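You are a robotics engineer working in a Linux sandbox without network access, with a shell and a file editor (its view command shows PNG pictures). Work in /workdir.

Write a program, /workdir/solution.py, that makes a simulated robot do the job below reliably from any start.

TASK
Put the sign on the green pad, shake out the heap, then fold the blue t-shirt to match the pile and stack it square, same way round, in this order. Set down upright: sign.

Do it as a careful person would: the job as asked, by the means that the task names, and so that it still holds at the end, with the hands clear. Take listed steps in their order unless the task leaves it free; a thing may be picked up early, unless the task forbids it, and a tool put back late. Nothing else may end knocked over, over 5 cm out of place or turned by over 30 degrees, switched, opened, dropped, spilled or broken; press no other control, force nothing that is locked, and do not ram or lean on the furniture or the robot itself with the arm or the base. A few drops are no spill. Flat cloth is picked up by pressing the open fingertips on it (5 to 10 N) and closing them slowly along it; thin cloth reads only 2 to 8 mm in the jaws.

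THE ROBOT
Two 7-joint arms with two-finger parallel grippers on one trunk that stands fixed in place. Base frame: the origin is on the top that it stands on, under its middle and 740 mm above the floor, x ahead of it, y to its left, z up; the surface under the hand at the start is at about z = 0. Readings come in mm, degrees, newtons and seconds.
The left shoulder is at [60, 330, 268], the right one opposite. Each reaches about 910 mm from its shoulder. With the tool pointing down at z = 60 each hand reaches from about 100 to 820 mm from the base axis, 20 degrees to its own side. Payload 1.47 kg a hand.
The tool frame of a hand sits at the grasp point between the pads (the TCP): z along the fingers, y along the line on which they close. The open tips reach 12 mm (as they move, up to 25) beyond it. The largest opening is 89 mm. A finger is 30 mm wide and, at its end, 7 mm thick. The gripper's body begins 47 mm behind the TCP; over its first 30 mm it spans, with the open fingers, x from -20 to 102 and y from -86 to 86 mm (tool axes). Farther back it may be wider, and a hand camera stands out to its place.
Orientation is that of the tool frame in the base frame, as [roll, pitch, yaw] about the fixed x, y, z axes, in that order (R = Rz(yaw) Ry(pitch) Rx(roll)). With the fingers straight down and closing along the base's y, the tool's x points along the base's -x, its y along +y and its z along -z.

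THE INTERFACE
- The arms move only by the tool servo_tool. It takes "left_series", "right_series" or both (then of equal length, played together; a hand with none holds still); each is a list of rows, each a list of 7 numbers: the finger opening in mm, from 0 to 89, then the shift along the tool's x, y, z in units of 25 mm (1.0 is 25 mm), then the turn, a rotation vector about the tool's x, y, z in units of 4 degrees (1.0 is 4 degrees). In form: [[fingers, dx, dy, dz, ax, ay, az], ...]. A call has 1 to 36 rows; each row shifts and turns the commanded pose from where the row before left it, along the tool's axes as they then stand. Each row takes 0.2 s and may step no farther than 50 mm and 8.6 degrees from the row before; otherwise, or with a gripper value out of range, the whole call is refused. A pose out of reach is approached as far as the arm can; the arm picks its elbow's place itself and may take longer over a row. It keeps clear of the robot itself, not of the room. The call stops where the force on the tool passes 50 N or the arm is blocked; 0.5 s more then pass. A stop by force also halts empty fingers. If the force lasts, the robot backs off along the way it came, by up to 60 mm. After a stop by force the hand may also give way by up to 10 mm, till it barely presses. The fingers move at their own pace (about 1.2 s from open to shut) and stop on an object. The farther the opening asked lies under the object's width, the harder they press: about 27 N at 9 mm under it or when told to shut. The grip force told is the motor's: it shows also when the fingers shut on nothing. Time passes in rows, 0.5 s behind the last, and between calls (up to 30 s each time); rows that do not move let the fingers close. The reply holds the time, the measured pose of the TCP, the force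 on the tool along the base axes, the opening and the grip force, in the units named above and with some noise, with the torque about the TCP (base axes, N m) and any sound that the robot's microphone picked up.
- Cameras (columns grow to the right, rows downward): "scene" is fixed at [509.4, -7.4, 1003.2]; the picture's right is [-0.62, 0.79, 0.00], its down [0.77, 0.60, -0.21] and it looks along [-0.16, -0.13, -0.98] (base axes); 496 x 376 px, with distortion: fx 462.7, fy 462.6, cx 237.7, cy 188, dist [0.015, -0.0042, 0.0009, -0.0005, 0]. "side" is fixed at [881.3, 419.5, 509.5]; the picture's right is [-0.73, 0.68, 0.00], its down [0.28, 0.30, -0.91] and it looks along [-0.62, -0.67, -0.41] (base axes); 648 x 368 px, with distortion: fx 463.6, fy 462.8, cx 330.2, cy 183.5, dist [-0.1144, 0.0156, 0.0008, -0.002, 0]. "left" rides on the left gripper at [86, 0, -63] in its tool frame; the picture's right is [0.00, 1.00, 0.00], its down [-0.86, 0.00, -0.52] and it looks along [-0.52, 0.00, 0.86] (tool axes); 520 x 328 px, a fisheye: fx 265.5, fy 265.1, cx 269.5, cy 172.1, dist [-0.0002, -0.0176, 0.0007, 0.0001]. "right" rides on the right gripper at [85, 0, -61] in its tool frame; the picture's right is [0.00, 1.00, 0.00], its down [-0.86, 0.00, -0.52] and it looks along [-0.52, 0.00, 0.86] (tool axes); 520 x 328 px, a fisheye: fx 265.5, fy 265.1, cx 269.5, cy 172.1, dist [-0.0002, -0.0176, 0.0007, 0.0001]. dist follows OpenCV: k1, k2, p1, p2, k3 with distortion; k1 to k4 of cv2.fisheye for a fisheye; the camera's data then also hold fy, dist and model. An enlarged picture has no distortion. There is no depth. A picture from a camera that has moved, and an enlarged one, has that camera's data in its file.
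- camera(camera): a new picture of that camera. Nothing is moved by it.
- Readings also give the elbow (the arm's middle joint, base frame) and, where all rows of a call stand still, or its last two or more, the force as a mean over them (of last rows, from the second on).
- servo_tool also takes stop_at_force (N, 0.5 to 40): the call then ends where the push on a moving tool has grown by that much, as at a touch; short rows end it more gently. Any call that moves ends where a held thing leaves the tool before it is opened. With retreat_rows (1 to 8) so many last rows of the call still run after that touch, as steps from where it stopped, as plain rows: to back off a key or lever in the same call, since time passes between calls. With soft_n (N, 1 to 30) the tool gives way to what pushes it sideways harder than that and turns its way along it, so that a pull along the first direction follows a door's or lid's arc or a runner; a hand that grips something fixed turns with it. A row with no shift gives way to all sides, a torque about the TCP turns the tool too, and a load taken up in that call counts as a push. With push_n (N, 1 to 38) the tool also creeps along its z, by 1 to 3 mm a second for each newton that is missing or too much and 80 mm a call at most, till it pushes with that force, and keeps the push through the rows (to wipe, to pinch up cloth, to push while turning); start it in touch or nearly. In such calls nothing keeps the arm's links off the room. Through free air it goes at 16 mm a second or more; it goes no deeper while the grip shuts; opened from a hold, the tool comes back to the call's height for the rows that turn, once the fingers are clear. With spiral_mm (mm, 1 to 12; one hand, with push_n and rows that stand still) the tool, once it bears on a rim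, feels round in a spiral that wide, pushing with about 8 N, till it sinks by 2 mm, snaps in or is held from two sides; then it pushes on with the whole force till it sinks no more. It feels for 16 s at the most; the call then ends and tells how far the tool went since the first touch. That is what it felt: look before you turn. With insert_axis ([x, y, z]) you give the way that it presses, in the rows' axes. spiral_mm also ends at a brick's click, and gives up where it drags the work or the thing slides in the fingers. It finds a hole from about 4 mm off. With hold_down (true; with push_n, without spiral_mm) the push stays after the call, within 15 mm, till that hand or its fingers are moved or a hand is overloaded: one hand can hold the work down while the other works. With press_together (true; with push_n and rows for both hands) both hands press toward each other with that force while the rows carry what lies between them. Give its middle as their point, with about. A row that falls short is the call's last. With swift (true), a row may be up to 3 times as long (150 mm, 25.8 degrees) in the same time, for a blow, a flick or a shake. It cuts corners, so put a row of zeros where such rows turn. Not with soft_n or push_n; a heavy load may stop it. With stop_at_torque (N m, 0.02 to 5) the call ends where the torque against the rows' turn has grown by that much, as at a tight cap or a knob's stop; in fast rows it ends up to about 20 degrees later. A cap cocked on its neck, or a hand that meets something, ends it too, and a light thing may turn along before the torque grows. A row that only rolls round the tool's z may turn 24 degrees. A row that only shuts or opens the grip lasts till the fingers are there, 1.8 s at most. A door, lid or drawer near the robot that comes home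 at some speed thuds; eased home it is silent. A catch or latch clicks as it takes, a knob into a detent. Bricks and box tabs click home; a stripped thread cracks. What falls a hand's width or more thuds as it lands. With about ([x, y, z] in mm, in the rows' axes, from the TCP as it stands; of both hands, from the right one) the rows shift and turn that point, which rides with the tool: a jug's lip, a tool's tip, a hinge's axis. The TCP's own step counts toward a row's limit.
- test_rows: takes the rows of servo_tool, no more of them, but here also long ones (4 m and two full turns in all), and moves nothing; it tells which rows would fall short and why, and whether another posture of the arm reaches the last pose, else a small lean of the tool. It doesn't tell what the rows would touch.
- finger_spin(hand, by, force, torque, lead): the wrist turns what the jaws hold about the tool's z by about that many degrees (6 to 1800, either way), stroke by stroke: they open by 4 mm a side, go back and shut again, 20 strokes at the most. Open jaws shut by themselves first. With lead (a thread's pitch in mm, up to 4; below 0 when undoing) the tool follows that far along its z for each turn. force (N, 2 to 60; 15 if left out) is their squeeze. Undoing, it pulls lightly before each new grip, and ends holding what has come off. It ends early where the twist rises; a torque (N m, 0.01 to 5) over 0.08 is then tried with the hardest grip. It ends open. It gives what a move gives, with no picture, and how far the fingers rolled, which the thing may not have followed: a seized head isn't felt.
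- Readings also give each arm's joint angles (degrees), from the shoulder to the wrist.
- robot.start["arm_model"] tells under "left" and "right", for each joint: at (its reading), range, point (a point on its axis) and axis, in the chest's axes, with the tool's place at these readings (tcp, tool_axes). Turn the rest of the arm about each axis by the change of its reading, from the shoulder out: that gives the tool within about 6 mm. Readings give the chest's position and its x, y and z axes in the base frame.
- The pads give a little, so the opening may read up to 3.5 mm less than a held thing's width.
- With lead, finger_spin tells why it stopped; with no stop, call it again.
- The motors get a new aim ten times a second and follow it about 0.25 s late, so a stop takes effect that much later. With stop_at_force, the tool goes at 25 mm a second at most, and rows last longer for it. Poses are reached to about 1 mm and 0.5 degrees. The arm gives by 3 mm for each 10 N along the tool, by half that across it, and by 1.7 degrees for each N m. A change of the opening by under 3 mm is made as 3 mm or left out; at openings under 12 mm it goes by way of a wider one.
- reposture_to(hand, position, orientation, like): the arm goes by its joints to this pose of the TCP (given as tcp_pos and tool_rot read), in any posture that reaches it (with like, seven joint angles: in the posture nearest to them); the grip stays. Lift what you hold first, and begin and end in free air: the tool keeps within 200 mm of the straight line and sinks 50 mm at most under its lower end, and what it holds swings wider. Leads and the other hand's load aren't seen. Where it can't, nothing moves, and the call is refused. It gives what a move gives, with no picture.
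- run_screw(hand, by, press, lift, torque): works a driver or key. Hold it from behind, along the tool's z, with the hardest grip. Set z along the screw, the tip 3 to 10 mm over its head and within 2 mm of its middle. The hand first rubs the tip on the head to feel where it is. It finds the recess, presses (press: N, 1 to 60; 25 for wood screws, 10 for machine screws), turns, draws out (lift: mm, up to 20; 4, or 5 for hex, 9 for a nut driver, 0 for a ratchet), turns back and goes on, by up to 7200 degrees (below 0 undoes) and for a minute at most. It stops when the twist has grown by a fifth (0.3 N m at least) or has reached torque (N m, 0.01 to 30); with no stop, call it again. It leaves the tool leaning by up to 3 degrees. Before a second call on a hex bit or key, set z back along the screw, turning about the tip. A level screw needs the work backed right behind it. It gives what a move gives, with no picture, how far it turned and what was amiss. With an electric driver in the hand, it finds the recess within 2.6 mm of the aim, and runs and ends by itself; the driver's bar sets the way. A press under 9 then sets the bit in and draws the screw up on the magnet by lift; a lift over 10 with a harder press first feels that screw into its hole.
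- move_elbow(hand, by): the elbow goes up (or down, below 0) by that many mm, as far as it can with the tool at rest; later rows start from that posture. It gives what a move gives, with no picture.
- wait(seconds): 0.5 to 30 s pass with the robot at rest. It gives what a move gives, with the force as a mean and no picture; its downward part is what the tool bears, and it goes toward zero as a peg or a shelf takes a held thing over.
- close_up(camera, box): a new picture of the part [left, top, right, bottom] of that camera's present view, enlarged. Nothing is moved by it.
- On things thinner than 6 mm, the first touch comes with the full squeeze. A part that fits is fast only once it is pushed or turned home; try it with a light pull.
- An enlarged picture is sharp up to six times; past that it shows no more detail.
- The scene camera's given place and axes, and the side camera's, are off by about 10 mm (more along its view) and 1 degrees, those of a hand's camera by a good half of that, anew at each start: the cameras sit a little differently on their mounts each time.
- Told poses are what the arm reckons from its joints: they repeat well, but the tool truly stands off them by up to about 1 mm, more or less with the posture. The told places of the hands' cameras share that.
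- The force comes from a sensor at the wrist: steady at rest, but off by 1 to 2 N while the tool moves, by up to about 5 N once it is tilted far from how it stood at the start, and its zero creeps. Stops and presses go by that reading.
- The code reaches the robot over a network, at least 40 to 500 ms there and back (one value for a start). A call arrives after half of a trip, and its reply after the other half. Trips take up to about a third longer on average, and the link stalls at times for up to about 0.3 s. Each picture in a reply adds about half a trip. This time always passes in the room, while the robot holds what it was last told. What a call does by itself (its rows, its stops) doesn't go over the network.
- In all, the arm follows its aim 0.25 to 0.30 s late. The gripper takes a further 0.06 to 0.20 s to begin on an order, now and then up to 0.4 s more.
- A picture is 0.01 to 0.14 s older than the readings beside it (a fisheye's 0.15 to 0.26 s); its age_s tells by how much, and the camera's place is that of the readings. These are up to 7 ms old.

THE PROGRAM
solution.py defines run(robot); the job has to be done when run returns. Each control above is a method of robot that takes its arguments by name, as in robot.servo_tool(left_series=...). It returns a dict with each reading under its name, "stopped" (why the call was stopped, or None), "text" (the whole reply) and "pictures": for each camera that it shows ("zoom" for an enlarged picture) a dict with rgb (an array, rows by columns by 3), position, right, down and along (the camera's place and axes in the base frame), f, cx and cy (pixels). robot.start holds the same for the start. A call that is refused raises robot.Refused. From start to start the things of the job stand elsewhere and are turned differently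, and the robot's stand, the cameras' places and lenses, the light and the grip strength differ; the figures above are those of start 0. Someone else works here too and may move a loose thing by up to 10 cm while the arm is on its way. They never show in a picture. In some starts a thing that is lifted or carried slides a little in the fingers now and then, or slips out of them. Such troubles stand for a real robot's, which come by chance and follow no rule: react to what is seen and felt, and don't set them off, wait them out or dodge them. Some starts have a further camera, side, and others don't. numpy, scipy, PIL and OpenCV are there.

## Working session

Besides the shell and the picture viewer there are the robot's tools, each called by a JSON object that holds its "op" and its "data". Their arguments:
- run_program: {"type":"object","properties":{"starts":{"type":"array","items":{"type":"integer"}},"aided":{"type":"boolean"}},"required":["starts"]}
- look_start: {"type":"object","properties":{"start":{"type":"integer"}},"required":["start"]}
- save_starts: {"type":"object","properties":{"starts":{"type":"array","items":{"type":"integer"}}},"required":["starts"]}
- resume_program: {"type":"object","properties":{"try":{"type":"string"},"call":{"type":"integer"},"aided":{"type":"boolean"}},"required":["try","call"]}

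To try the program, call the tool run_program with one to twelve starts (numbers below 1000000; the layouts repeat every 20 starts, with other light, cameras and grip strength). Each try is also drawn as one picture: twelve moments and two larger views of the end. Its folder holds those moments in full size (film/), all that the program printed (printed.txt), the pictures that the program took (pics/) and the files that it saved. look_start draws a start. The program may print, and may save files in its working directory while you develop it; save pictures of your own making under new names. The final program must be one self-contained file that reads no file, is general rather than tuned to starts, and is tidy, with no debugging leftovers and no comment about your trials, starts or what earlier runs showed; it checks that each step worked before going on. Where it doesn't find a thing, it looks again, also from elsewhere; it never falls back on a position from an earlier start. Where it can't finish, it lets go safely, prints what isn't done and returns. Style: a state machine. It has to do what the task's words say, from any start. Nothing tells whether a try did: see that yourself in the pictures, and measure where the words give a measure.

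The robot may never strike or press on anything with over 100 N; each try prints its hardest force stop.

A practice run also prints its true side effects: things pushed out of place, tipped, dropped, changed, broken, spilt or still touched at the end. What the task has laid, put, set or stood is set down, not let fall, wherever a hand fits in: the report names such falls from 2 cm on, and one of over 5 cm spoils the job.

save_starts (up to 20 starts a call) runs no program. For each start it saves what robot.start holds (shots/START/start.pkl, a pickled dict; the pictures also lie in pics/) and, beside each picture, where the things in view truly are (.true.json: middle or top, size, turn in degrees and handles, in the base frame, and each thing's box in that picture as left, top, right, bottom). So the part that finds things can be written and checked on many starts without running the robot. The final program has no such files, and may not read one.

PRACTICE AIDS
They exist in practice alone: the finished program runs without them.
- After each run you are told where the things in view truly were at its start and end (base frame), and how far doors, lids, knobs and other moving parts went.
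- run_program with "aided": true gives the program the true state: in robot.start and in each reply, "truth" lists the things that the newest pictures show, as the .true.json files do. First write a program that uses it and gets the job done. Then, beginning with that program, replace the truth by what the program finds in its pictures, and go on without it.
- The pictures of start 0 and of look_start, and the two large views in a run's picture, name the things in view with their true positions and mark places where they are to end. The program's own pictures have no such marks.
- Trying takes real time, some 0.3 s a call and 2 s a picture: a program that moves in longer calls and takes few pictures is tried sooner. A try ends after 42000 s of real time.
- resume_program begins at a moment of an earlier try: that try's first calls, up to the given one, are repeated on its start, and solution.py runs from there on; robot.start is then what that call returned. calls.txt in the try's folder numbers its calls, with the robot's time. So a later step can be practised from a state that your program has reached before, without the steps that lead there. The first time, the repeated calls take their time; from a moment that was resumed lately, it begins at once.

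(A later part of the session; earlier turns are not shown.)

```bash
cd /workdir && cat src/see.py
```

```text
# The top view: a grid over the table.
CELL = 2.0
ORIGIN = vec(-20, -760)
GRID = ORIGIN + CELL * np.moveaxis(np.indices((410, 690)), 0, -1)

# The things. The flat t-shirt's frame has x across it, toward the wearer's left when it lies face up,
# and y from the hem toward the collar, where it is zero.
SIGN_SIZE = vec(80, 26, 40)
PAD_TOP = 6.0
LENGTH = 672.0
HALF_OUTLINE = vec([0, -17], [45, -12], [74, 1], [92, -14], [143, -35], [200, -59], [363, -168], [293, -288],
                   [240, -281], [235, -LENGTH])
SHOULDER_LINE, SLEEVE_END, HEM_CORNER = HALF_OUTLINE[2:7], HALF_OUTLINE[6], HALF_OUTLINE[-1]
SPOT = vec(0, -236)
OUTLINE = np.vstack([HALF_OUTLINE[::-1], HALF_OUTLINE[1:] * [-1, 1]])
PRINT_AREA = vec([-75, -150], [75, -150], [75, -325], [-75, -325])


def cell(xy):
    return (np.asarray(xy, float)[..., :2] - ORIGIN) / CELL


def sample(layer, xy):
    return ndimage.map_coordinates(layer.astype(np.float32), cell(np.atleast_2d(xy)).T, order=1)


def region(polygon):
    mask = np.zeros(GRID.shape[:2], np.uint8)
    return cv2.fillPoly(mask, [np.rint(cell(polygon)[:, ::-1]).astype(np.int32)], 1) > 0


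def morph(mask, operation, radius):
    size = 2 * round(radius / CELL) + 1
    return cv2.morphologyEx(mask.astype(np.uint8), operation,
                            cv2.getStructuringElement(cv2.MORPH_ELLIPSE, (size, size))) > 0


def area(mask):
    return mask.sum() * CELL ** 2


def blobs(mask, least):
    """The connected parts of a mask, their holes filled, the largest first."""
    labels, count = ndimage.label(ndimage.binary_fill_holes(mask))
    sizes = np.bincount(labels.ravel())[1:] * CELL ** 2
    return [labels == k + 1 for k in np.argsort(-sizes) if sizes[k] >= least]


class Box:
    """A rectangle on the table; its heading is that of its long side."""

    def __init__(self, centre, size, direction):
        self.centre, self.size, self.heading = np.asarray(centre, float), np.asarray(size, float), direction

    @classmethod
    def around(cls, mask):
        centre, size, direction = cv2.minAreaRect(GRID[mask].astype(np.float32))
        return cls(centre, sorted(size)[::-1], wrap(direction + 90 * (size[1] > size[0]), 180))

    def place(self, local):
        return self.centre + turned(local, self.heading)

    def local(self, xy):
        return turned(np.asarray(xy)[..., :2] - self.centre, -self.heading)

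    def region(self, margin=0.0):
        return region(self.place(vec([1, 1], [-1, 1], [-1, -1], [1, -1]) * (self.size / 2 + margin)))


def tones(rgb):
    """Blueness, greenness and brightness, as logarithms."""
    r, g, b = np.moveaxis(np.log(np.maximum(rgb, 0) + 4), -1, 0)
    return np.stack([b - r, g - r, (r + g + b) / 3], -1)


def resample(camera, points):
    pixels = camera.project(points).astype(np.float32)
    rgb = cv2.GaussianBlur(camera.rgb.astype(np.float32), (0, 0), 0.6)
    inside = ((pixels > 1) & (pixels < vec(*rgb.shape[1::-1]) - 2)).all(-1)
    return cv2.remap(rgb, pixels[..., 0], pixels[..., 1], cv2.INTER_CUBIC), inside


def level(xy, z):
    return np.concatenate([xy, np.full(xy.shape[:-1] + (1,), z)], -1)


def table_tone(camera, known=None):
    """The tones of the bare table in a picture; all colours are judged against them."""
    rgb, inside = resample(camera, level(GRID[70:330:2, ::2], 0.0))
    t = tones(rgb)[inside]
    if known is None:
        return np.median(t[t[:, 0] < np.percentile(t[:, 0], 50)], 0)
    t = t[(np.abs(t[:, :2] - known[:2]) < [0.22, 0.1]).all(1)]
    return np.median(t, 0) if len(t) > 300 else known


class TopView:
    """What some pictures show of one level plane, sorted by colour."""

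    def __init__(self, cameras, z):
        points = level(GRID, z)
        best, tone = np.zeros(GRID.shape[:2]), np.zeros(points.shape)
        for camera in cameras:
            rgb, inside = resample(camera, points)
            t = tones(rgb) - camera.table
            fingers = morph(morph((t[..., 2] < -1.15) & (t[..., 0] < 0.7), cv2.MORPH_OPEN, 8), cv2.MORPH_DILATE, 8)
            worth = inside * np.where(fingers, 1e-3, 1.0) * (camera.pos[2] - z) ** 2 / \
                np.linalg.norm(points - camera.pos, axis=-1) ** 3
            tone[worth > best] = t[worth > best]
            best = np.maximum(best, worth)
        blue, green, bright = np.moveaxis(tone, -1, 0)
        self.tone = tone  # dev
        self.bare = (best > 0) & (np.abs(blue) < 0.3) & (np.abs(green) < 0.16) & (bright > -1.2)
        core = morph((blue > 0.8) & (blue - green > 0.46), cv2.MORPH_OPEN, 4)
        self.blue = morph(core, cv2.MORPH_DILATE, 4) & (blue > 0.55)
        self.red = (green < -0.38) & (green < blue / 2 - 0.25)
        self.green = morph((green > 0.26) & (green > blue / 2 + 0.02) & (bright > -1.2), cv2.MORPH_OPEN, 6)
        self.orange = (blue < -0.4) & (green > blue / 2)
        self.pale = (best > 0) & (blue < 0.8) & (bright > -0.45)


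def edge_points(mask, step=8.0):
    """Evenly spaced points of a mask's outline, with their outward normals."""
    contours, _ = cv2.findContours(mask.astype(np.uint8), cv2.RETR_EXTERNAL, cv2.CHAIN_APPROX_NONE)
    line = ORIGIN + CELL * max(contours, key=len)[:, 0, ::-1]
    points, normals = along_outline(ndimage.gaussian_filter1d(line, 1.5, axis=0, mode="wrap"), step)
    return points + normals * CELL / 2, normals


def along_outline(polygon, step):
    line = np.vstack([polygon, polygon[:1]])
    run = np.append(0, np.cumsum(np.linalg.norm(np.diff(line, axis=0), axis=1)))
    at = np.arange(0, run[-1], step)
    points, ahead, behind = (np.stack([np.interp((at + d) % run[-1], run, line[:, i]) for i in (0, 1)], -1)
                             for d in (0, 6, -6))
    sense = np.sign(np.sum(line[:-1, 0] * line[1:, 1] - line[1:, 0] * line[:-1, 1]))
    normals = turned(ahead - behind, -90) * sense
    return points, normals / np.maximum(np.linalg.norm(normals, axis=1, keepdims=True), 1e-9)


MODEL, MODEL_NORMALS = along_outline(OUTLINE, 8.0)


class Cloth:
    """The t-shirt's footprint, and the part of its outline that borders on the bare table."""

    def __init__(self, view, mask):
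        self.mask = mask
        inner = morph(mask, cv2.MORPH_ERODE, 10)
        self.ink = view.pale & inner
        self.spot = next((GRID[spot].mean(0) for spot in blobs(view.orange & inner, 400)), None)
        self.outline, normals = edge_points(mask)
        self.free = sample(view.bare, self.outline + 8 * normals) > 0.5
        self.outward = normals
        self.points, self.normals = self.outline[self.free], normals[self.free]

    def edge(self, start, direction, within=60.0):
        """Where a line from inside the cloth leaves it, looking that far to either side of start."""
        line = start + np.arange(-within, within, 1.0)[:, None] * direction
        inside = sample(self.mask, line) > 0.5
        leaves = np.flatnonzero(inside[:-1] & ~inside[1:])
        return line[min(leaves, key=lambda k: abs(k - within))] if len(leaves) else None

    def tips(self):
        """Points that stick out of the footprint, with their directions, the most marked first."""
        depth = ndimage.distance_transform_edt(self.mask) * CELL
        core = GRID[depth >= min(70.0, 0.7 * depth.max())]
        out, nearest = spatial.cKDTree(core).query(self.outline)
        peaks = np.flatnonzero(out == ndimage.maximum_filter1d(out, 15, mode="wrap"))
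        return [(self.outline[k], self.inward_from(self.outline[k])) for k in sorted(peaks, key=lambda k: -out[k])]

    def inward_from(self, tip):
        near = GRID[self.mask & (np.linalg.norm(GRID - tip, axis=-1) < 55)]
        return unit(near.mean(0) - tip)


class Lie:
    """The flat t-shirt's outline, or a part of it, laid where it best meets the visible edges of the cloth."""

    def __init__(self, cloth, origin, turn, part=1.0, spot_weight=3.0):
        self.cloth, self.origin, self.turn = cloth, np.array(origin, float), float(turn)
        tree = spatial.cKDTree(np.hstack([cloth.points, 25 * cloth.normals]))
        for tolerance in (26, 20, 15, 12, 12):
            points, normals = self.place(MODEL), turned(MODEL_NORMALS, self.turn)
            distance, k = tree.query(np.hstack([points, 25 * normals]))
            goals, weight = cloth.points[k], np.maximum(1 - (distance / tolerance) ** 2, 0) * part
            if cloth.spot is not None:
                points, goals = np.vstack([points] + [self.place(SPOT)] * 2), np.vstack([goals] + [cloth.spot] * 2)
                normals = np.vstack([normals, np.eye(2)])
                weight = np.append(weight, [spot_weight * max(self.spot_match(), 0)] * 2)
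            pivot = np.average(points, 0, weight + 1e-6)
            slope = np.column_stack([normals, np.sum(turned(points - pivot, 90) * normals, 1) / 200]) * weight[:, None]
            miss = np.sum((goals - points) * normals, 1) * weight
            move = np.linalg.solve(slope.T @ slope + 0.3 * np.eye(3), slope.T @ miss)
            self.origin = pivot + move[:2] + turned(self.origin - pivot, math.degrees(move[2] / 200))
            self.turn = wrap(self.turn + math.degrees(move[2] / 200))
        distance, _ = tree.query(np.hstack([self.place(MODEL), 25 * turned(MODEL_NORMALS, self.turn)]))
        self.met = distance < 18
        self.stray = area(cloth.mask & ~morph(region(self.place(OUTLINE)), cv2.MORPH_DILATE, 14))
        self.face_up = area(cloth.ink & region(self.place(PRINT_AREA))) > 500
        self.score = 8 * np.maximum(1 - (distance / 20) ** 2, 0).sum() - self.stray / 60 + 150 * self.spot_match()

    def place(self, local):
        return self.origin + turned(local, self.turn)

    def local(self, xy):
        return turned(np.asarray(xy)[..., :2] - self.origin, -self.turn)

    def spot_match(self):
        return 0.0 if self.cloth.spot is None else max(1 - (gap(self.place(SPOT), self.cloth.spot) / 60) ** 2, -1)

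    def shows(self, local, radius):
        """The share of the outline near a point of the flat t-shirt that is seen where it should be."""
        return self.met[np.linalg.norm(MODEL - local, axis=1) < radius].mean()

    def covered(self, half_width, top, bottom):
        """The share of a stripe down the t-shirt's middle in which there is cloth."""
        stripe = vec([-half_width, top], [half_width, top], [half_width, bottom], [-half_width, bottom])
        return self.cloth.mask[region(self.place(stripe))].mean()

    def at_end(self, end):
        """The fit of the shoulders alone (end 1) or of the lower body alone (end -1), since cloth shears."""
        if end > 0:
            return Lie(self.cloth, self.origin, self.turn, MODEL[:, 1] > -110, 0.5)
        return Lie(self.cloth, self.origin, self.turn, MODEL[:, 1] < -300)

    @classmethod
    def find(cls, cloth, possible=lambda lie: True):
        if len(cloth.points) < 20:
            return None
        middle = cloth.points.mean(0)
        votes = np.zeros((90, 120, 120), np.float32)
        pivot = vec(0, -LENGTH / 2)
        for k in range(90):
            i, j = np.nonzero(turned(MODEL_NORMALS, 4 * k) @ cloth.normals.T > 0.96)
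            bins = np.rint((cloth.points[j] - turned(MODEL[i] - pivot, 4 * k) - middle) / 8 + 60).astype(int)
            bins = bins[((bins >= 0) & (bins < 120)).all(1)]
            np.add.at(votes[k], (bins[:, 0], bins[:, 1]), 1)
        votes = ndimage.gaussian_filter(votes, (0.5, 1, 1), mode="wrap")
        peaks = np.argwhere((votes == ndimage.maximum_filter(votes, (5, 7, 7), mode="wrap")) & (votes > 0))
        peaks = sorted(peaks, key=lambda p: -votes[tuple(p)])[:24]
        seeds = [(middle + (p[1:] - 60) * 8 - turned(pivot, 4 * p[0]), 4 * p[0]) for p in peaks]
        if cloth.spot is not None:
            seeds += [(cloth.spot - turned(SPOT, turn), turn) for turn in range(-12, 61, 6)]
        return max(filter(possible, (cls(cloth, *seed) for seed in seeds)), key=lambda lie: lie.score, default=None)


class Eyes:
    """The hands' cameras, and what is learnt about their mounts."""

    def __init__(self, arms):
        self.arms = arms
        self.fix = {h: np.zeros(6) for h in HANDS}
        self.table = {h: None for h in HANDS}
        self.mount = {}
        for h in HANDS:
            camera, r = Camera(arms.robot.start["pictures"][h]), arms.axes(h)
            self.mount[h] = (r.T @ (camera.pos - arms.aim[h][:3]), camera.axes @ r)

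    def camera(self, hand, picture):
        camera = Camera(picture, self.fix[hand])
        if self.table[hand] is None:
            self.table[hand] = table_tone(camera)
        camera.table = table_tone(camera, self.table[hand])
        return camera

    def look(self, hand):
        return self.camera(hand, self.arms.robot.camera(camera=hand)["pictures"][hand])

    def look_from(self, poses, *before):
        self.arms.go(*before, {**poses, "step": 110}, {"rows": 2})
        return [self.look(h) for h in poses]

    def over(self, hand, xy, z=520.0):
        """A pose from which the camera looks down on a place, clear of the fingers."""
        lean = np.clip((gap(xy, SHOULDER[hand]) - 170) / 8, 8, 24)
        beyond = (z + 105) * math.tan(math.radians(24 - lean)) - toward(lean) @ [86, -88]
        return reach(hand, np.asarray(xy[:2]) + toward(radial(hand, xy)) * beyond, z, lean=lean)

    def aimed(self, hand, place, twist, target, aside):
        """The pose at a place that shows a target at a given offset from the picture's middle."""
        offset, axes = self.mount[hand]

        def miss(lean):
            r = tool_axes(pose(place, place[2], twist, lean))
            return axes @ r.T @ unit(target - place - r @ offset) - unit([*aside, 1])
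        return pose(place, place[2], twist, optimize.least_squares(miss, toward(twist) * 30).x)

    def calibrate(self, shots, spot):
        """Finds how the cameras sit on their mounts from many views of one spot; returns the spot's place."""
        seen = [(h, camera.picture, camera.project(found)) for h, camera in shots
                for found in [orange_spot(camera, spot)] if found is not None]
        spread = np.tile(vec(0.5, 0.5, 0.5, 4, 4, 4), 2)

        def misses(x):
            fix = dict(zip(HANDS, x[3:].reshape(2, 6)))
            return np.concatenate([x[3:] / spread] + [(Camera(picture, fix[h]).project(x[:3]) - pixel) / 0.5
                                                      for h, picture, pixel in seen])
        if len(seen) < 6:
            return None
        x = optimize.least_squares(misses, np.append(spot, np.zeros(12)), loss="soft_l1", f_scale=3).x
        self.fix = dict(zip(HANDS, x[3:].reshape(2, 6)))
        say("calib", len(seen), x.round(2).tolist(), np.abs(misses(x)[12:]).max() * .5, np.std(misses(x)[12:]) * .5)  # dev
        return x[:3]


def orange_spot(camera, near, within=60):
    """The middle of the print's orange spot, on the level of the point near which it is sought."""
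    patch = near[:2] + np.moveaxis(np.indices((2 * within + 1,) * 2), 0, -1) - within
    rgb, inside = resample(camera, level(patch, near[2]))
    t = tones(rgb) - camera.table
    labels, count = ndimage.label(inside & (t[..., 0] < 0.1))
    warm = rgb[..., 0] - rgb[..., 2]
    for k in 1 + np.argsort(-np.bincount(labels.ravel())[1:]):
        spot = labels == k
        halo = ndimage.binary_dilation(spot, iterations=7)
        rim = ndimage.binary_dilation(halo, iterations=3) & ~halo
        if 150 < spot.sum() < 2000 and inside[rim].all() and (t[rim, 0] > 0.6).mean() > 0.85:
            weight = np.clip((warm[halo] - np.median(warm[rim])) / (warm[spot].max() - np.median(warm[rim])), 0.25, 0.75)
            return np.append(np.average(patch[halo], 0, weight - 0.25), near[2])
    return None
```

```bash
cd /workdir && cat src/job.py
```

```text
class Slipped(Exception):
    """A hand has lost the cloth, or was stopped while it carried it."""


def pair(middle, z, span, twists, direction=90.0, tilt=0.0):
    """Poses of both hands, a span apart; the left one lies in the given direction from the right one."""
    level_span, rise = span / 2 * toward(tilt)
    return {h: reach(h, middle + SIDE[h] * level_span * toward(direction), z - SIDE[h] * rise, twist, limit=620)
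            for h, twist in zip(HANDS, twists)}


def shake(poses):
    """Legs that jerk the hands down and up twice."""
    return [{"rows": 1}] + [{**{h: p - [0, 0, drop, 0, 0, 0] for h, p in poses.items()}, "step": 140}
                            for drop in (130, 0, 130, 0)] + [{"rows": 2}]


class Job:
    """Each state is a method that returns the next state."""

    def __init__(self, robot):
        self.arms = Arms(robot)
        self.eyes = Eyes(self.arms)
        self.visits = {}
        self.todo = ["put the sign on the pad", "shake out the heap", "fold the t-shirt", "stack it on the pile"]
        self.pile = self.pad = self.sign = self.spot = None
        self.cloth = self.lie = None
        self.pile_top = 40.0
        self.far_edge = None

    # Finding things

    def survey(self):
        n = self.visits["survey"] - 1
        cameras = self.eyes.look_from({"left": reach("left", (340 + 50 * n, 200 - 70 * n), 560, 0, 25),
                                       "right": reach("right", (340 + 50 * n, -380 + 70 * n), 560, 0, 25)})
        if not self.find_pile(cameras):
            return self.survey
        spot = orange_spot(cameras[1], np.append(self.pile.centre, self.pile_top), 130)
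        if spot is not None:
            shots = list(zip(HANDS, cameras))
            for views in CALIBRATION_VIEWS:
                poses = {h: self.eyes.aimed(h, spot + offset, twist, spot, aside)
                         for h, (offset, twist, aside) in zip(HANDS, views)}
                shots += zip(HANDS, self.eyes.look_from(poses))
            spot = self.eyes.calibrate(shots, spot)
            if spot is not None:
                self.spot, self.pile_top = spot[:2], spot[2]
        cameras = self.eyes.look_from({"left": self.eyes.over("left", (420, 200)),
                                       "right": self.eyes.over("right", self.pile.place((40, 0)), 430)})
        if not self.find_pile(cameras[1:]):
            return self.survey
        table = blobs(morph(TopView(cameras, 0).bare, cv2.MORPH_OPEN, 10), 0)[0]
        self.far_edge = np.percentile([GRID[table[:, k], k, 0].max() for k in np.flatnonzero(table.sum(0) > 200)], 20)
        say("far edge", self.far_edge)  # dev
        return self.fetch_sign

    def find_pile(self, cameras):
        """The green pad, and the pile: the blue rectangle next to it."""
        pads = [Box.around(m) for m in blobs(TopView(cameras, PAD_TOP).green, 2500)]
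        piles = [(Box.around(m), m) for m in blobs(morph(TopView(cameras, self.pile_top - 6).blue, cv2.MORPH_OPEN, 12), 6e4)]
        pairs = [(gap(pad.centre, pile.centre), pad, pile, mask) for pad in pads for pile, mask in piles
                 if pad.size[0] < 200 and area(mask) > 0.8 * pile.size.prod()]
        if not pairs:
            return False
        _, self.pad, self.pile, mask = min(pairs, key=lambda pair: pair[0])
        say("pad", self.pad.centre.round(), self.pad.size.round(), round(self.pad.heading, 1), "pile", self.pile.centre.round(), self.pile.size.round(), round(self.pile.heading, 1))  # dev
        return True

    def find_sign(self, cameras, base=0.0):
        """The sign's footprint: where it shows both at the level of its foot and at that of its top."""
        low, high = (morph(TopView(cameras, base + z).red, cv2.MORPH_CLOSE, 6) for z in (2, SIGN_SIZE[2] - 2))
        masks = blobs(ndimage.binary_fill_holes(low) & ndimage.binary_fill_holes(high), 600)
        boxes = [box for box in map(Box.around, masks) if box.size[0] < 130]
        say("sign", [(b.centre.round(), b.size.round(), round(b.heading, 1)) for b in boxes])  # dev
        return min(boxes, key=lambda box: np.abs(box.size - SIGN_SIZE[:2]).sum(), default=None)

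    # The sign

    def fetch_sign(self):
        arms, n = self.arms, self.visits["fetch_sign"] - 1
        if self.sign is None:
            self.sign = self.find_sign(self.eyes.look_from({"right": self.eyes.over("right", (520, -180 + 120 * wrap(n, 3)))}))
            if self.sign is None:
                return self.fetch_sign
        twist = 80 + wrap(self.sign.heading - 80, 180)
        before, self.sign = self.sign, self.find_sign(self.hover(self.sign.centre, twist))
        if self.sign is None or gap(self.sign.centre, before.centre) > 25:
            return self.fetch_sign
        twist += wrap(self.sign.heading - twist, 180)
        arms.go({"right": reach("right", self.sign.centre, 52, twist), "step": 50}, {"rows": 1})
        if arms.go({"right": reach("right", self.sign.centre, GRASP_HEIGHT, twist)}, step=6, stop_at_force=6):
            arms.go({"grip": {"right": SIGN_SIZE[1] - 7}})
            if self.holds_sign():
                return self.place_sign
        return self.leave_sign(70)

    def hover(self, xy, twist):
        self.arms.go({"right": reach("right", xy, 160, twist), "grip": {"right": 70}, "step": 110}, {"rows": 3})
        return [self.eyes.look("right")]

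    def holds_sign(self):
        return self.arms.last["right_grasp_force"] > 5 and abs(self.arms.width("right") - SIGN_SIZE[1] + 1) < 5

    def place_sign(self):
        arms = self.arms
        away = toward(self.pad.heading + 90)
        away *= np.sign(away @ (self.pad.centre - self.pile.centre))
        goal, now = self.pad.centre + 6 * away, arms.aim["right"]
        twist, z = now[3] + wrap(self.pad.heading - now[3], 180), GRASP_HEIGHT + PAD_TOP + 9
        lane = self.pad.place((np.clip(self.pad.local(now)[0], -130, 130), 0)) + 20 * away
        if arms.go({"right": arms.at_height("right", z), "step": 10}, {"right": reach("right", lane, z, twist)},
                   {"right": reach("right", goal + 14 * away, z, twist)}, {"right": reach("right", goal, z, twist)},
                   step=25) and self.holds_sign():
            arms.go({"right": arms.at_height("right", z - 16)}, step=2, stop_at_force=2.5)
        return self.leave_sign(SIGN_SIZE[1] + 9)

    def leave_sign(self, opening):
        arms = self.arms
        arms.go({"grip": {"right": opening}, "rows": 4}, {"right": arms.at_height("right", 75), "step": 25})
        return self.check_sign

    def check_sign(self):
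        now = self.arms.aim["right"]
        cameras = self.hover(now, now[3])
        self.sign = self.find_sign(cameras, PAD_TOP * (gap(now, self.pad.centre) < 60))
        if self.sign is None or (np.abs(self.pad.local(self.sign.centre)) > self.pad.size / 2 - [35, 11]).any():
            return self.fetch_sign
        if abs(self.sign.size[1] - SIGN_SIZE[1]) < 8:
            self.todo.remove("put the sign on the pad")
        return self.study

    # Handling cloth

    def holds(self, *hands):
        return all(self.arms.grip[h] == 0 and self.arms.width(h) > 1 for h in hands)

    def pinch(self, grabs, surface=0.0, clear=100.0):
        """Presses the open fingertips on the cloth and shuts them along it; a grab is a place and a twist."""
        arms = self.arms
        low = {h: reach(h, xy, surface + 5, twist, limit=635) for h, (xy, twist) in grabs.items()}
        high = {h: reach(h, p, surface + clear, p[3]) for h, p in low.items()}
        arms.go({**high, "grip": dict.fromkeys(low, V["jaw"]), "step": 100}, {"rows": 1}, {**low, "step": 40})
        if not arms.go(*[{"grip": dict.fromkeys(low, opening)} for opening in V["closing"]], push_n=6):
            arms.go({"grip": dict.fromkeys(low, 0)})
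        return self.holds(*low)

    def let_go(self, *hands):
        arms = self.arms
        arms.go({"grip": dict.fromkeys(hands, 36), "rows": 3}, {h: arms.at_height(h, arms.aim[h][2] + 90) for h in hands})

    def carry(self, *legs, **options):
        held = [h for h in HANDS if self.holds(h)]
        if not (self.arms.go(*legs, **options) or "stop_at_force" in options) or not self.holds(*held):
            raise Slipped

    def span(self):
        return np.linalg.norm(self.arms.aim["left"][:3] - self.arms.aim["right"][:3])

    def stretch(self, most):
        """Draws the hands apart till the cloth between them is taut; returns their distance."""
        aim = self.arms.aim
        apart = np.append(unit(aim["left"][:3] - aim["right"][:3]) * most / 2, [0, 0, 0])
        self.carry({h: aim[h] + SIDE[h] * apart for h in HANDS}, step=4.5, stop_at_force=3)
        say("span", round(self.span()))  # dev
        return self.span() - 4

    def see_cloth(self, places, z=520.0):
        """Looks down on the given places and fits the flat t-shirt's outline to the cloth."""
        cameras = self.eyes.look_from({h: self.eyes.over(h, xy, z) for h, xy in places.items()})
        view = TopView(cameras, 4)
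        on_table = GRID[..., 0] < self.far_edge
        view.bare &= on_table
        masks = blobs(view.blue & on_table & ~self.pile.region(25), 5000)
        self.cloth = Cloth(view, masks[0]) if masks else None
        self.lie = self.cloth and Lie.find(self.cloth)
        self.cameras = cameras
        picture(self, view)  # dev
        return self.cloth

    def on_edge(self, lateral, end):
        """A place just inside the shoulder's edge (end 1) or the hem (end -1), as they really lie."""
        lie = self.lie
        along = end * toward(lie.turn + 90)
        height = np.interp(abs(lateral), *HALF_OUTLINE[2:7].T) if end > 0 else -LENGTH
        edge = self.cloth.edge(lie.place((lateral, height)), along, 70)
        return None if edge is None else edge - along * (24 if end > 0 else 18)

    def line_grabs(self, laterals):
        """Grabs at both ends of a line along the t-shirt, with the fingers shutting across it."""
        places = {h: self.on_edge(lateral, SIDE[h]) for h, lateral in laterals.items()}
        if any(xy is None or not 178 < gap(xy, SHOULDER[h]) < 720 for h, xy in places.items()):
            return None
        return {h: (xy, twist_for(h, xy, self.lie.turn) if h == "right" else self.lie.turn - 90) for h, xy in places.items()}

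    # Shaking out

    def study(self):
        """Looks at the loose t-shirt and chooses the next step."""
        if not self.see_cloth({"left": (400, 260), "right": (400, -40)}):
            return self.study
        lie = self.lie
        if lie and lie.score > 700 and abs(wrap(lie.turn)) < 20 and lie.face_up and lie.shows((0, -LENGTH), 200) > 0.5:
            return self.fold_near
        if lie and lie.score > 600 and abs(wrap(lie.turn)) < 75 and lie.shows((-215, -LENGTH), 70) > 0.6:
            return self.take_side
        return self.take_tip

    def take_tip(self):
        """Takes a sleeve's end, or else what sticks out most, with the left hand."""
        if self.visits["take_tip"] > 1: flag(self)  # dev
        tips = [(tip + 22 * inward, inward) for tip, inward in self.cloth.tips()]
        if self.lie and self.lie.score > 600:
            ends = [vec(side * 338, -205) for side in (1, -1)]
            tips = [(self.lie.place(end * [0.93, 1.02]), unit(self.lie.place((0, -200)) - self.lie.place(end)))
                    for end in ends if self.lie.shows(end, 60) > 0.7] + tips
        xy, inward = next((tip for tip in tips if 180 < gap(tip[0], SHOULDER["left"]) < 720), tips[0])
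        out = radial("left", xy)
        self.turn = wrap(-80 - heading(inward)) * V["follow"]
        twist = min((out + wrap(heading(inward) + 90 * k - out) for k in range(1 - V["follow"], 4, 2 - V["follow"])),
                    key=lambda t: max(abs(t - out), abs(t + self.turn)))
        if not V["follow"]: self.turn = 16 - twist  # dev
        say("tip", xy.round(), round(heading(inward)), "twist", round(twist), "turn", round(self.turn))  # dev
        self.arms.go({"right": pose((300, -420), 420, -20), "step": 110})
        if self.pinch({"left": (xy, twist)}, clear=180):
            return self.draw_out
        self.let_go("left")
        return self.study

    def draw_out(self):
        """Lets the t-shirt hang from one hand, shakes it and draws it out on the table like a rope."""
        arms = self.arms
        hand = "left" if self.holds("left") else "right"
        other, side = OTHER[hand], SIDE[hand]
        twist = np.clip(arms.aim[hand][3] + self.turn, -105, 100)
        top = {hand: reach(hand, (LANE, 60 * side), 1020, twist - 50 * side)}
        self.carry({hand: arms.at_height(hand, max(arms.aim[hand][2], 250)), "step": 80},
                   {**top, other: pose((330, -400 * side), 420, -10 * side), "step": 100}, *shake(top))
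        peek(self)  # dev
        first, last = ((LANE, -60), (LANE, 450)) if hand == "left" else ((LANE, 200), (LANE, -220))
        self.carry({hand: reach(hand, first, 790, twist - 50 * side)}, {hand: reach(hand, last, 370, twist)}, step=70)
        return self.take_end

    def take_end(self):
        """The free hand takes the end that hung lowest: the corner across from the one that is held."""
        holder = "left" if self.holds("left") else "right"
        hand, held = OTHER[holder], self.arms.aim[holder]
        if not self.see_cloth({hand: (LANE, held[1] - SIDE[holder] * 440)}, 440):
            return self.draw_out
        tip = max(self.cloth.outline, key=lambda p: gap(p, held) * (SIDE[holder] * (held[1] - p[1]) > 0))
        inward = self.cloth.inward_from(tip)
        xy = tip + 22 * inward
        say("end", xy.round(), round(heading(inward)))  # dev
        if self.pinch({hand: (xy, twist_for(hand, xy, heading(inward)))}):
            return self.spread
        self.let_go(hand)
        return self.take_end

    def spread(self):
        """Shakes the t-shirt between both hands and lays it away from the robot."""
        arms = self.arms
        twists = [arms.aim[h][3] for h in HANDS]
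        self.carry({h: arms.at_height(h, max(arms.aim[h][2], 300)) for h in HANDS},
                   pair(vec(450, MIDDLE), 680, self.span(), twists), step=90)
        span = self.stretch(170)
        self.carry(*shake(pair(vec(450, MIDDLE), 680, span, twists)))
        peek(self)  # dev
        self.carry(*[pair(vec(x, MIDDLE), z, span - 10, twists) for x, z in ((215, 540), (215, 500), (330, 410), (620, 130))],
                   {**pair(vec(self.far_edge - 30, MIDDLE), 25, span - 10, twists), "step": 45}, step=70)
        self.let_go("left")
        return self.take_shoulder

    def take_shoulder(self):
        """The left hand takes the shoulder on the side whose hem corner the right hand holds."""
        lie = self.see_cloth({"left": (330, 130)}, 480) and self.lie
        if lie and lie.score > 500 and gap(lie.place((-215, -LENGTH + 20)), self.arms.aim["right"]) < 130:
            grabs = self.line_grabs({"left": -V["seam"]})
            if grabs:
                if self.pinch(grabs):
                    return self.lay_flat
                self.let_go("left")
                return self.take_shoulder
        self.let_go("right")
        return self.study

    def take_side(self):
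        grabs = self.line_grabs({"left": -V["seam"], "right": -200})
        if grabs is None:
            return self.take_tip
        if self.pinch(grabs):
            return self.lay_flat
        self.let_go(*HANDS)
        return self.study

    def lay_flat(self):
        """Shakes the t-shirt by one side and draws it over the table's far edge toward the robot."""
        arms = self.arms
        twists, direction = (-90, np.clip(arms.aim["right"][3] - self.lie.turn, -50, 90)), 90 - (215 - V["seam"]) / 9.6
        tilt = V["tilt"]
        self.carry({h: arms.at_height(h, 200) for h in HANDS}, pair(vec(480, 70), 680, self.span(), twists, direction, tilt), step=90)
        span = self.stretch(90)
        self.carry(*shake(pair(vec(480, 70), 680, span, twists, direction, tilt)))
        peek(self)  # dev
        y = self.pile.centre[1] + self.pile.size[1] / 2 + 65 + span / 2
        beyond = vec(self.far_edge + 55, y)
        self.carry(pair(beyond, 610, span, twists, direction, tilt), pair(beyond, 130, span, twists, direction, tilt),
                   {**pair(vec(self.far_edge - 120, y), 70, span, twists, direction), "step": 50},
                   {**pair(vec(230 + (215 - V["seam"]) / 2 - 13, y), 20, span, twists, direction), "step": 50}, step=80)
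        self.let_go(*HANDS)
        return self.study

    def recover(self):
        """After a slip: one hand starts again with what it still holds."""
        flag(self)  # dev
        arms, self.turn = self.arms, 0.0
        held = [h for h in HANDS if self.holds(h)]
        self.let_go(*[h for h in HANDS if h not in held[:1]])
        return self.draw_out if held else self.study

    # Folding

    def fold_under(self, lateral, drag, shaken=False):
        """Lifts a line along the t-shirt till the side beyond it hangs, and lays it down on that side."""
        grabs = self.line_grabs(dict.fromkeys(HANDS, lateral))
        if grabs is None or not self.pinch(grabs):
            self.let_go(*HANDS)
            return False
        aim, inward = self.arms.aim, -np.sign(lateral) * toward(self.lie.turn)
        middle, twists = (aim["left"][:2] + aim["right"][:2]) / 2, [aim[h][3] for h in HANDS]
        direction, span = heading(aim["left"] - aim["right"]), self.span()

        def at(shift, z):
            return pair(middle + shift * inward, z, span, twists, direction)
        self.carry(at(35, 25), at(V["lift"] + 10, V["lift"]), step=55)
        span = self.stretch(40)
        peek(self)  # dev
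        if shaken:
            beyond = self.far_edge + 55 - middle[0]
            self.carry(at(beyond, 400), *shake(at(beyond, 400)), at(beyond, 200), {**at(beyond - 200, 70), "step": 50},
                       {**at(20 - drag, 14), "step": 50}, step=80)
        else:
            self.carry(at(V["lift"] - 70, V["lift"] - 55), at(30 - drag / 2, 30), {**at(20 - drag, 14), "step": 25})
        self.let_go(*HANDS)
        return True

    def fold_near(self):
        if self.visits["fold_near"] == 1:  # dev
            self.todo.remove("shake out the heap")
        line = self.lie.place((-HALF_WIDTH, -LENGTH / 2))
        if not self.fold_under(-HALF_WIDTH, np.clip(line[0] + 20 - 250, 0, 80), V["full"]):
            return self.study
        return self.fold_far

    def fold_far(self):
        self.see_cloth({"left": (400, 260), "right": (400, -40)})
        if not self.fold_under(HALF_WIDTH, 0):
            return self.fold_far
        return self.take_across

    def take_across(self):
        """Takes the folded strip on the line where it is to be doubled."""
        cloth = self.see_cloth({"left": (380, 260), "right": (380, -40)})
        strip = Box.around(cloth.mask)
        direction = wrap(strip.heading - 90, 180)
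        up, across = toward(direction + 90), toward(direction)
        line = strip.centre + up * (strip.size[0] / 2 - 368)
        near, far = (cloth.edge(line + side * HALF_WIDTH * across, side * across, 100) for side in (-1, 1))
        say("strip", strip.centre.round(), strip.size.round(), round(direction, 1), near, far)  # dev
        if near is None or far is None or gap(near, far) < 200:
            return None
        half = max(gap(near, far) / 2 - V["inset"], 98)
        if self.pinch({h: ((near + far) / 2 + SIDE[h] * half * across, direction + twist) for h, twist in zip(HANDS, V["twists"])}, 4):
            return self.stack
        self.let_go(*HANDS)
        return self.take_across

    def stack(self):
        """Lifts the strip so that it doubles, turns it and lays it on the pile, collar first."""
        aim, pile = self.arms.aim, self.pile
        start, span = (aim["left"][:2] + aim["right"][:2]) / 2, self.span()
        direction, twists = heading(aim["left"] - aim["right"]), vec(*[aim[h][3] for h in HANDS])
        turn = pile.heading + 90 - direction

        def at(middle, z, share=1.0):
            return pair(middle, z, span, twists + share * (turn - vec(V["lag"], 0)), direction + share * turn)
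        up, half = toward(direction + 90), pile.size[0] / 2
        self.carry(at(start + V["ahead"] * up, 300, 0), at(start + V["ahead"] / 2 * up, 450, 0), step=55)
        peek(self)  # dev
        self.carry(at(vec(390, -100), 450, 0.33), at(vec(320, -300), 450, 0.72), at(pile.place((-half - 5, 0)), 440), {"rows": 2}, step=55)
        peek(self)  # dev
        top = self.pile_top
        self.carry({**at(pile.place((-half - 5, 0)), top + 365), "step": 25}, at(pile.place((-half + 70, 0)), top + 305),
                   at(pile.place((half - 45, 0)), top + 45), {**at(pile.place((half - 18, 0)), top + 22), "step": 15}, step=40)
        peek(self)  # dev
        self.let_go(*HANDS)
        return self.check_stack

    def check_stack(self):
        camera, = self.eyes.look_from({"left": pose((330, 200), 400, -20), "right": self.eyes.over("right", self.pile.place((40, 0)), 430)})[1:]
        view = TopView([camera], self.pile_top + 10)
        box = Box.around(blobs(morph(view.blue, cv2.MORPH_OPEN, 8), 6e4)[0])
        spot = orange_spot(camera, np.append(self.spot, self.pile_top + 20))
        say("stack", box.centre.round(), box.size.round(), box.heading, "spot", spot, self.spot)  # dev
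        return None


LANE = 420.0
MIDDLE = 110.0
HALF_WIDTH = 143.0
GRASP_HEIGHT = 15.0
CALIBRATION_VIEWS = (
    (((-100, 430, 330), 20, (0.5, -0.1)), ((-20, 0, 440), 50, (0.4, -0.1))),
    (((-40, 450, 470), -20, (0.7, -0.2)), ((-100, -170, 240), 20, (-0.5, -0.2))),
    (((-40, 430, 400), -45, (0.0, 0.0)), ((-20, 0, 160), 0, (0.0, -0.2))),
    (((40, 340, 240), -60, (0.5, -0.2)), ((-30, -40, 260), -55, (-0.4, 0.0))),
    (((20, 420, 270), -115, (-0.4, -0.1)), ((0, 20, 330), -100, (0.5, -0.2))),
)
```

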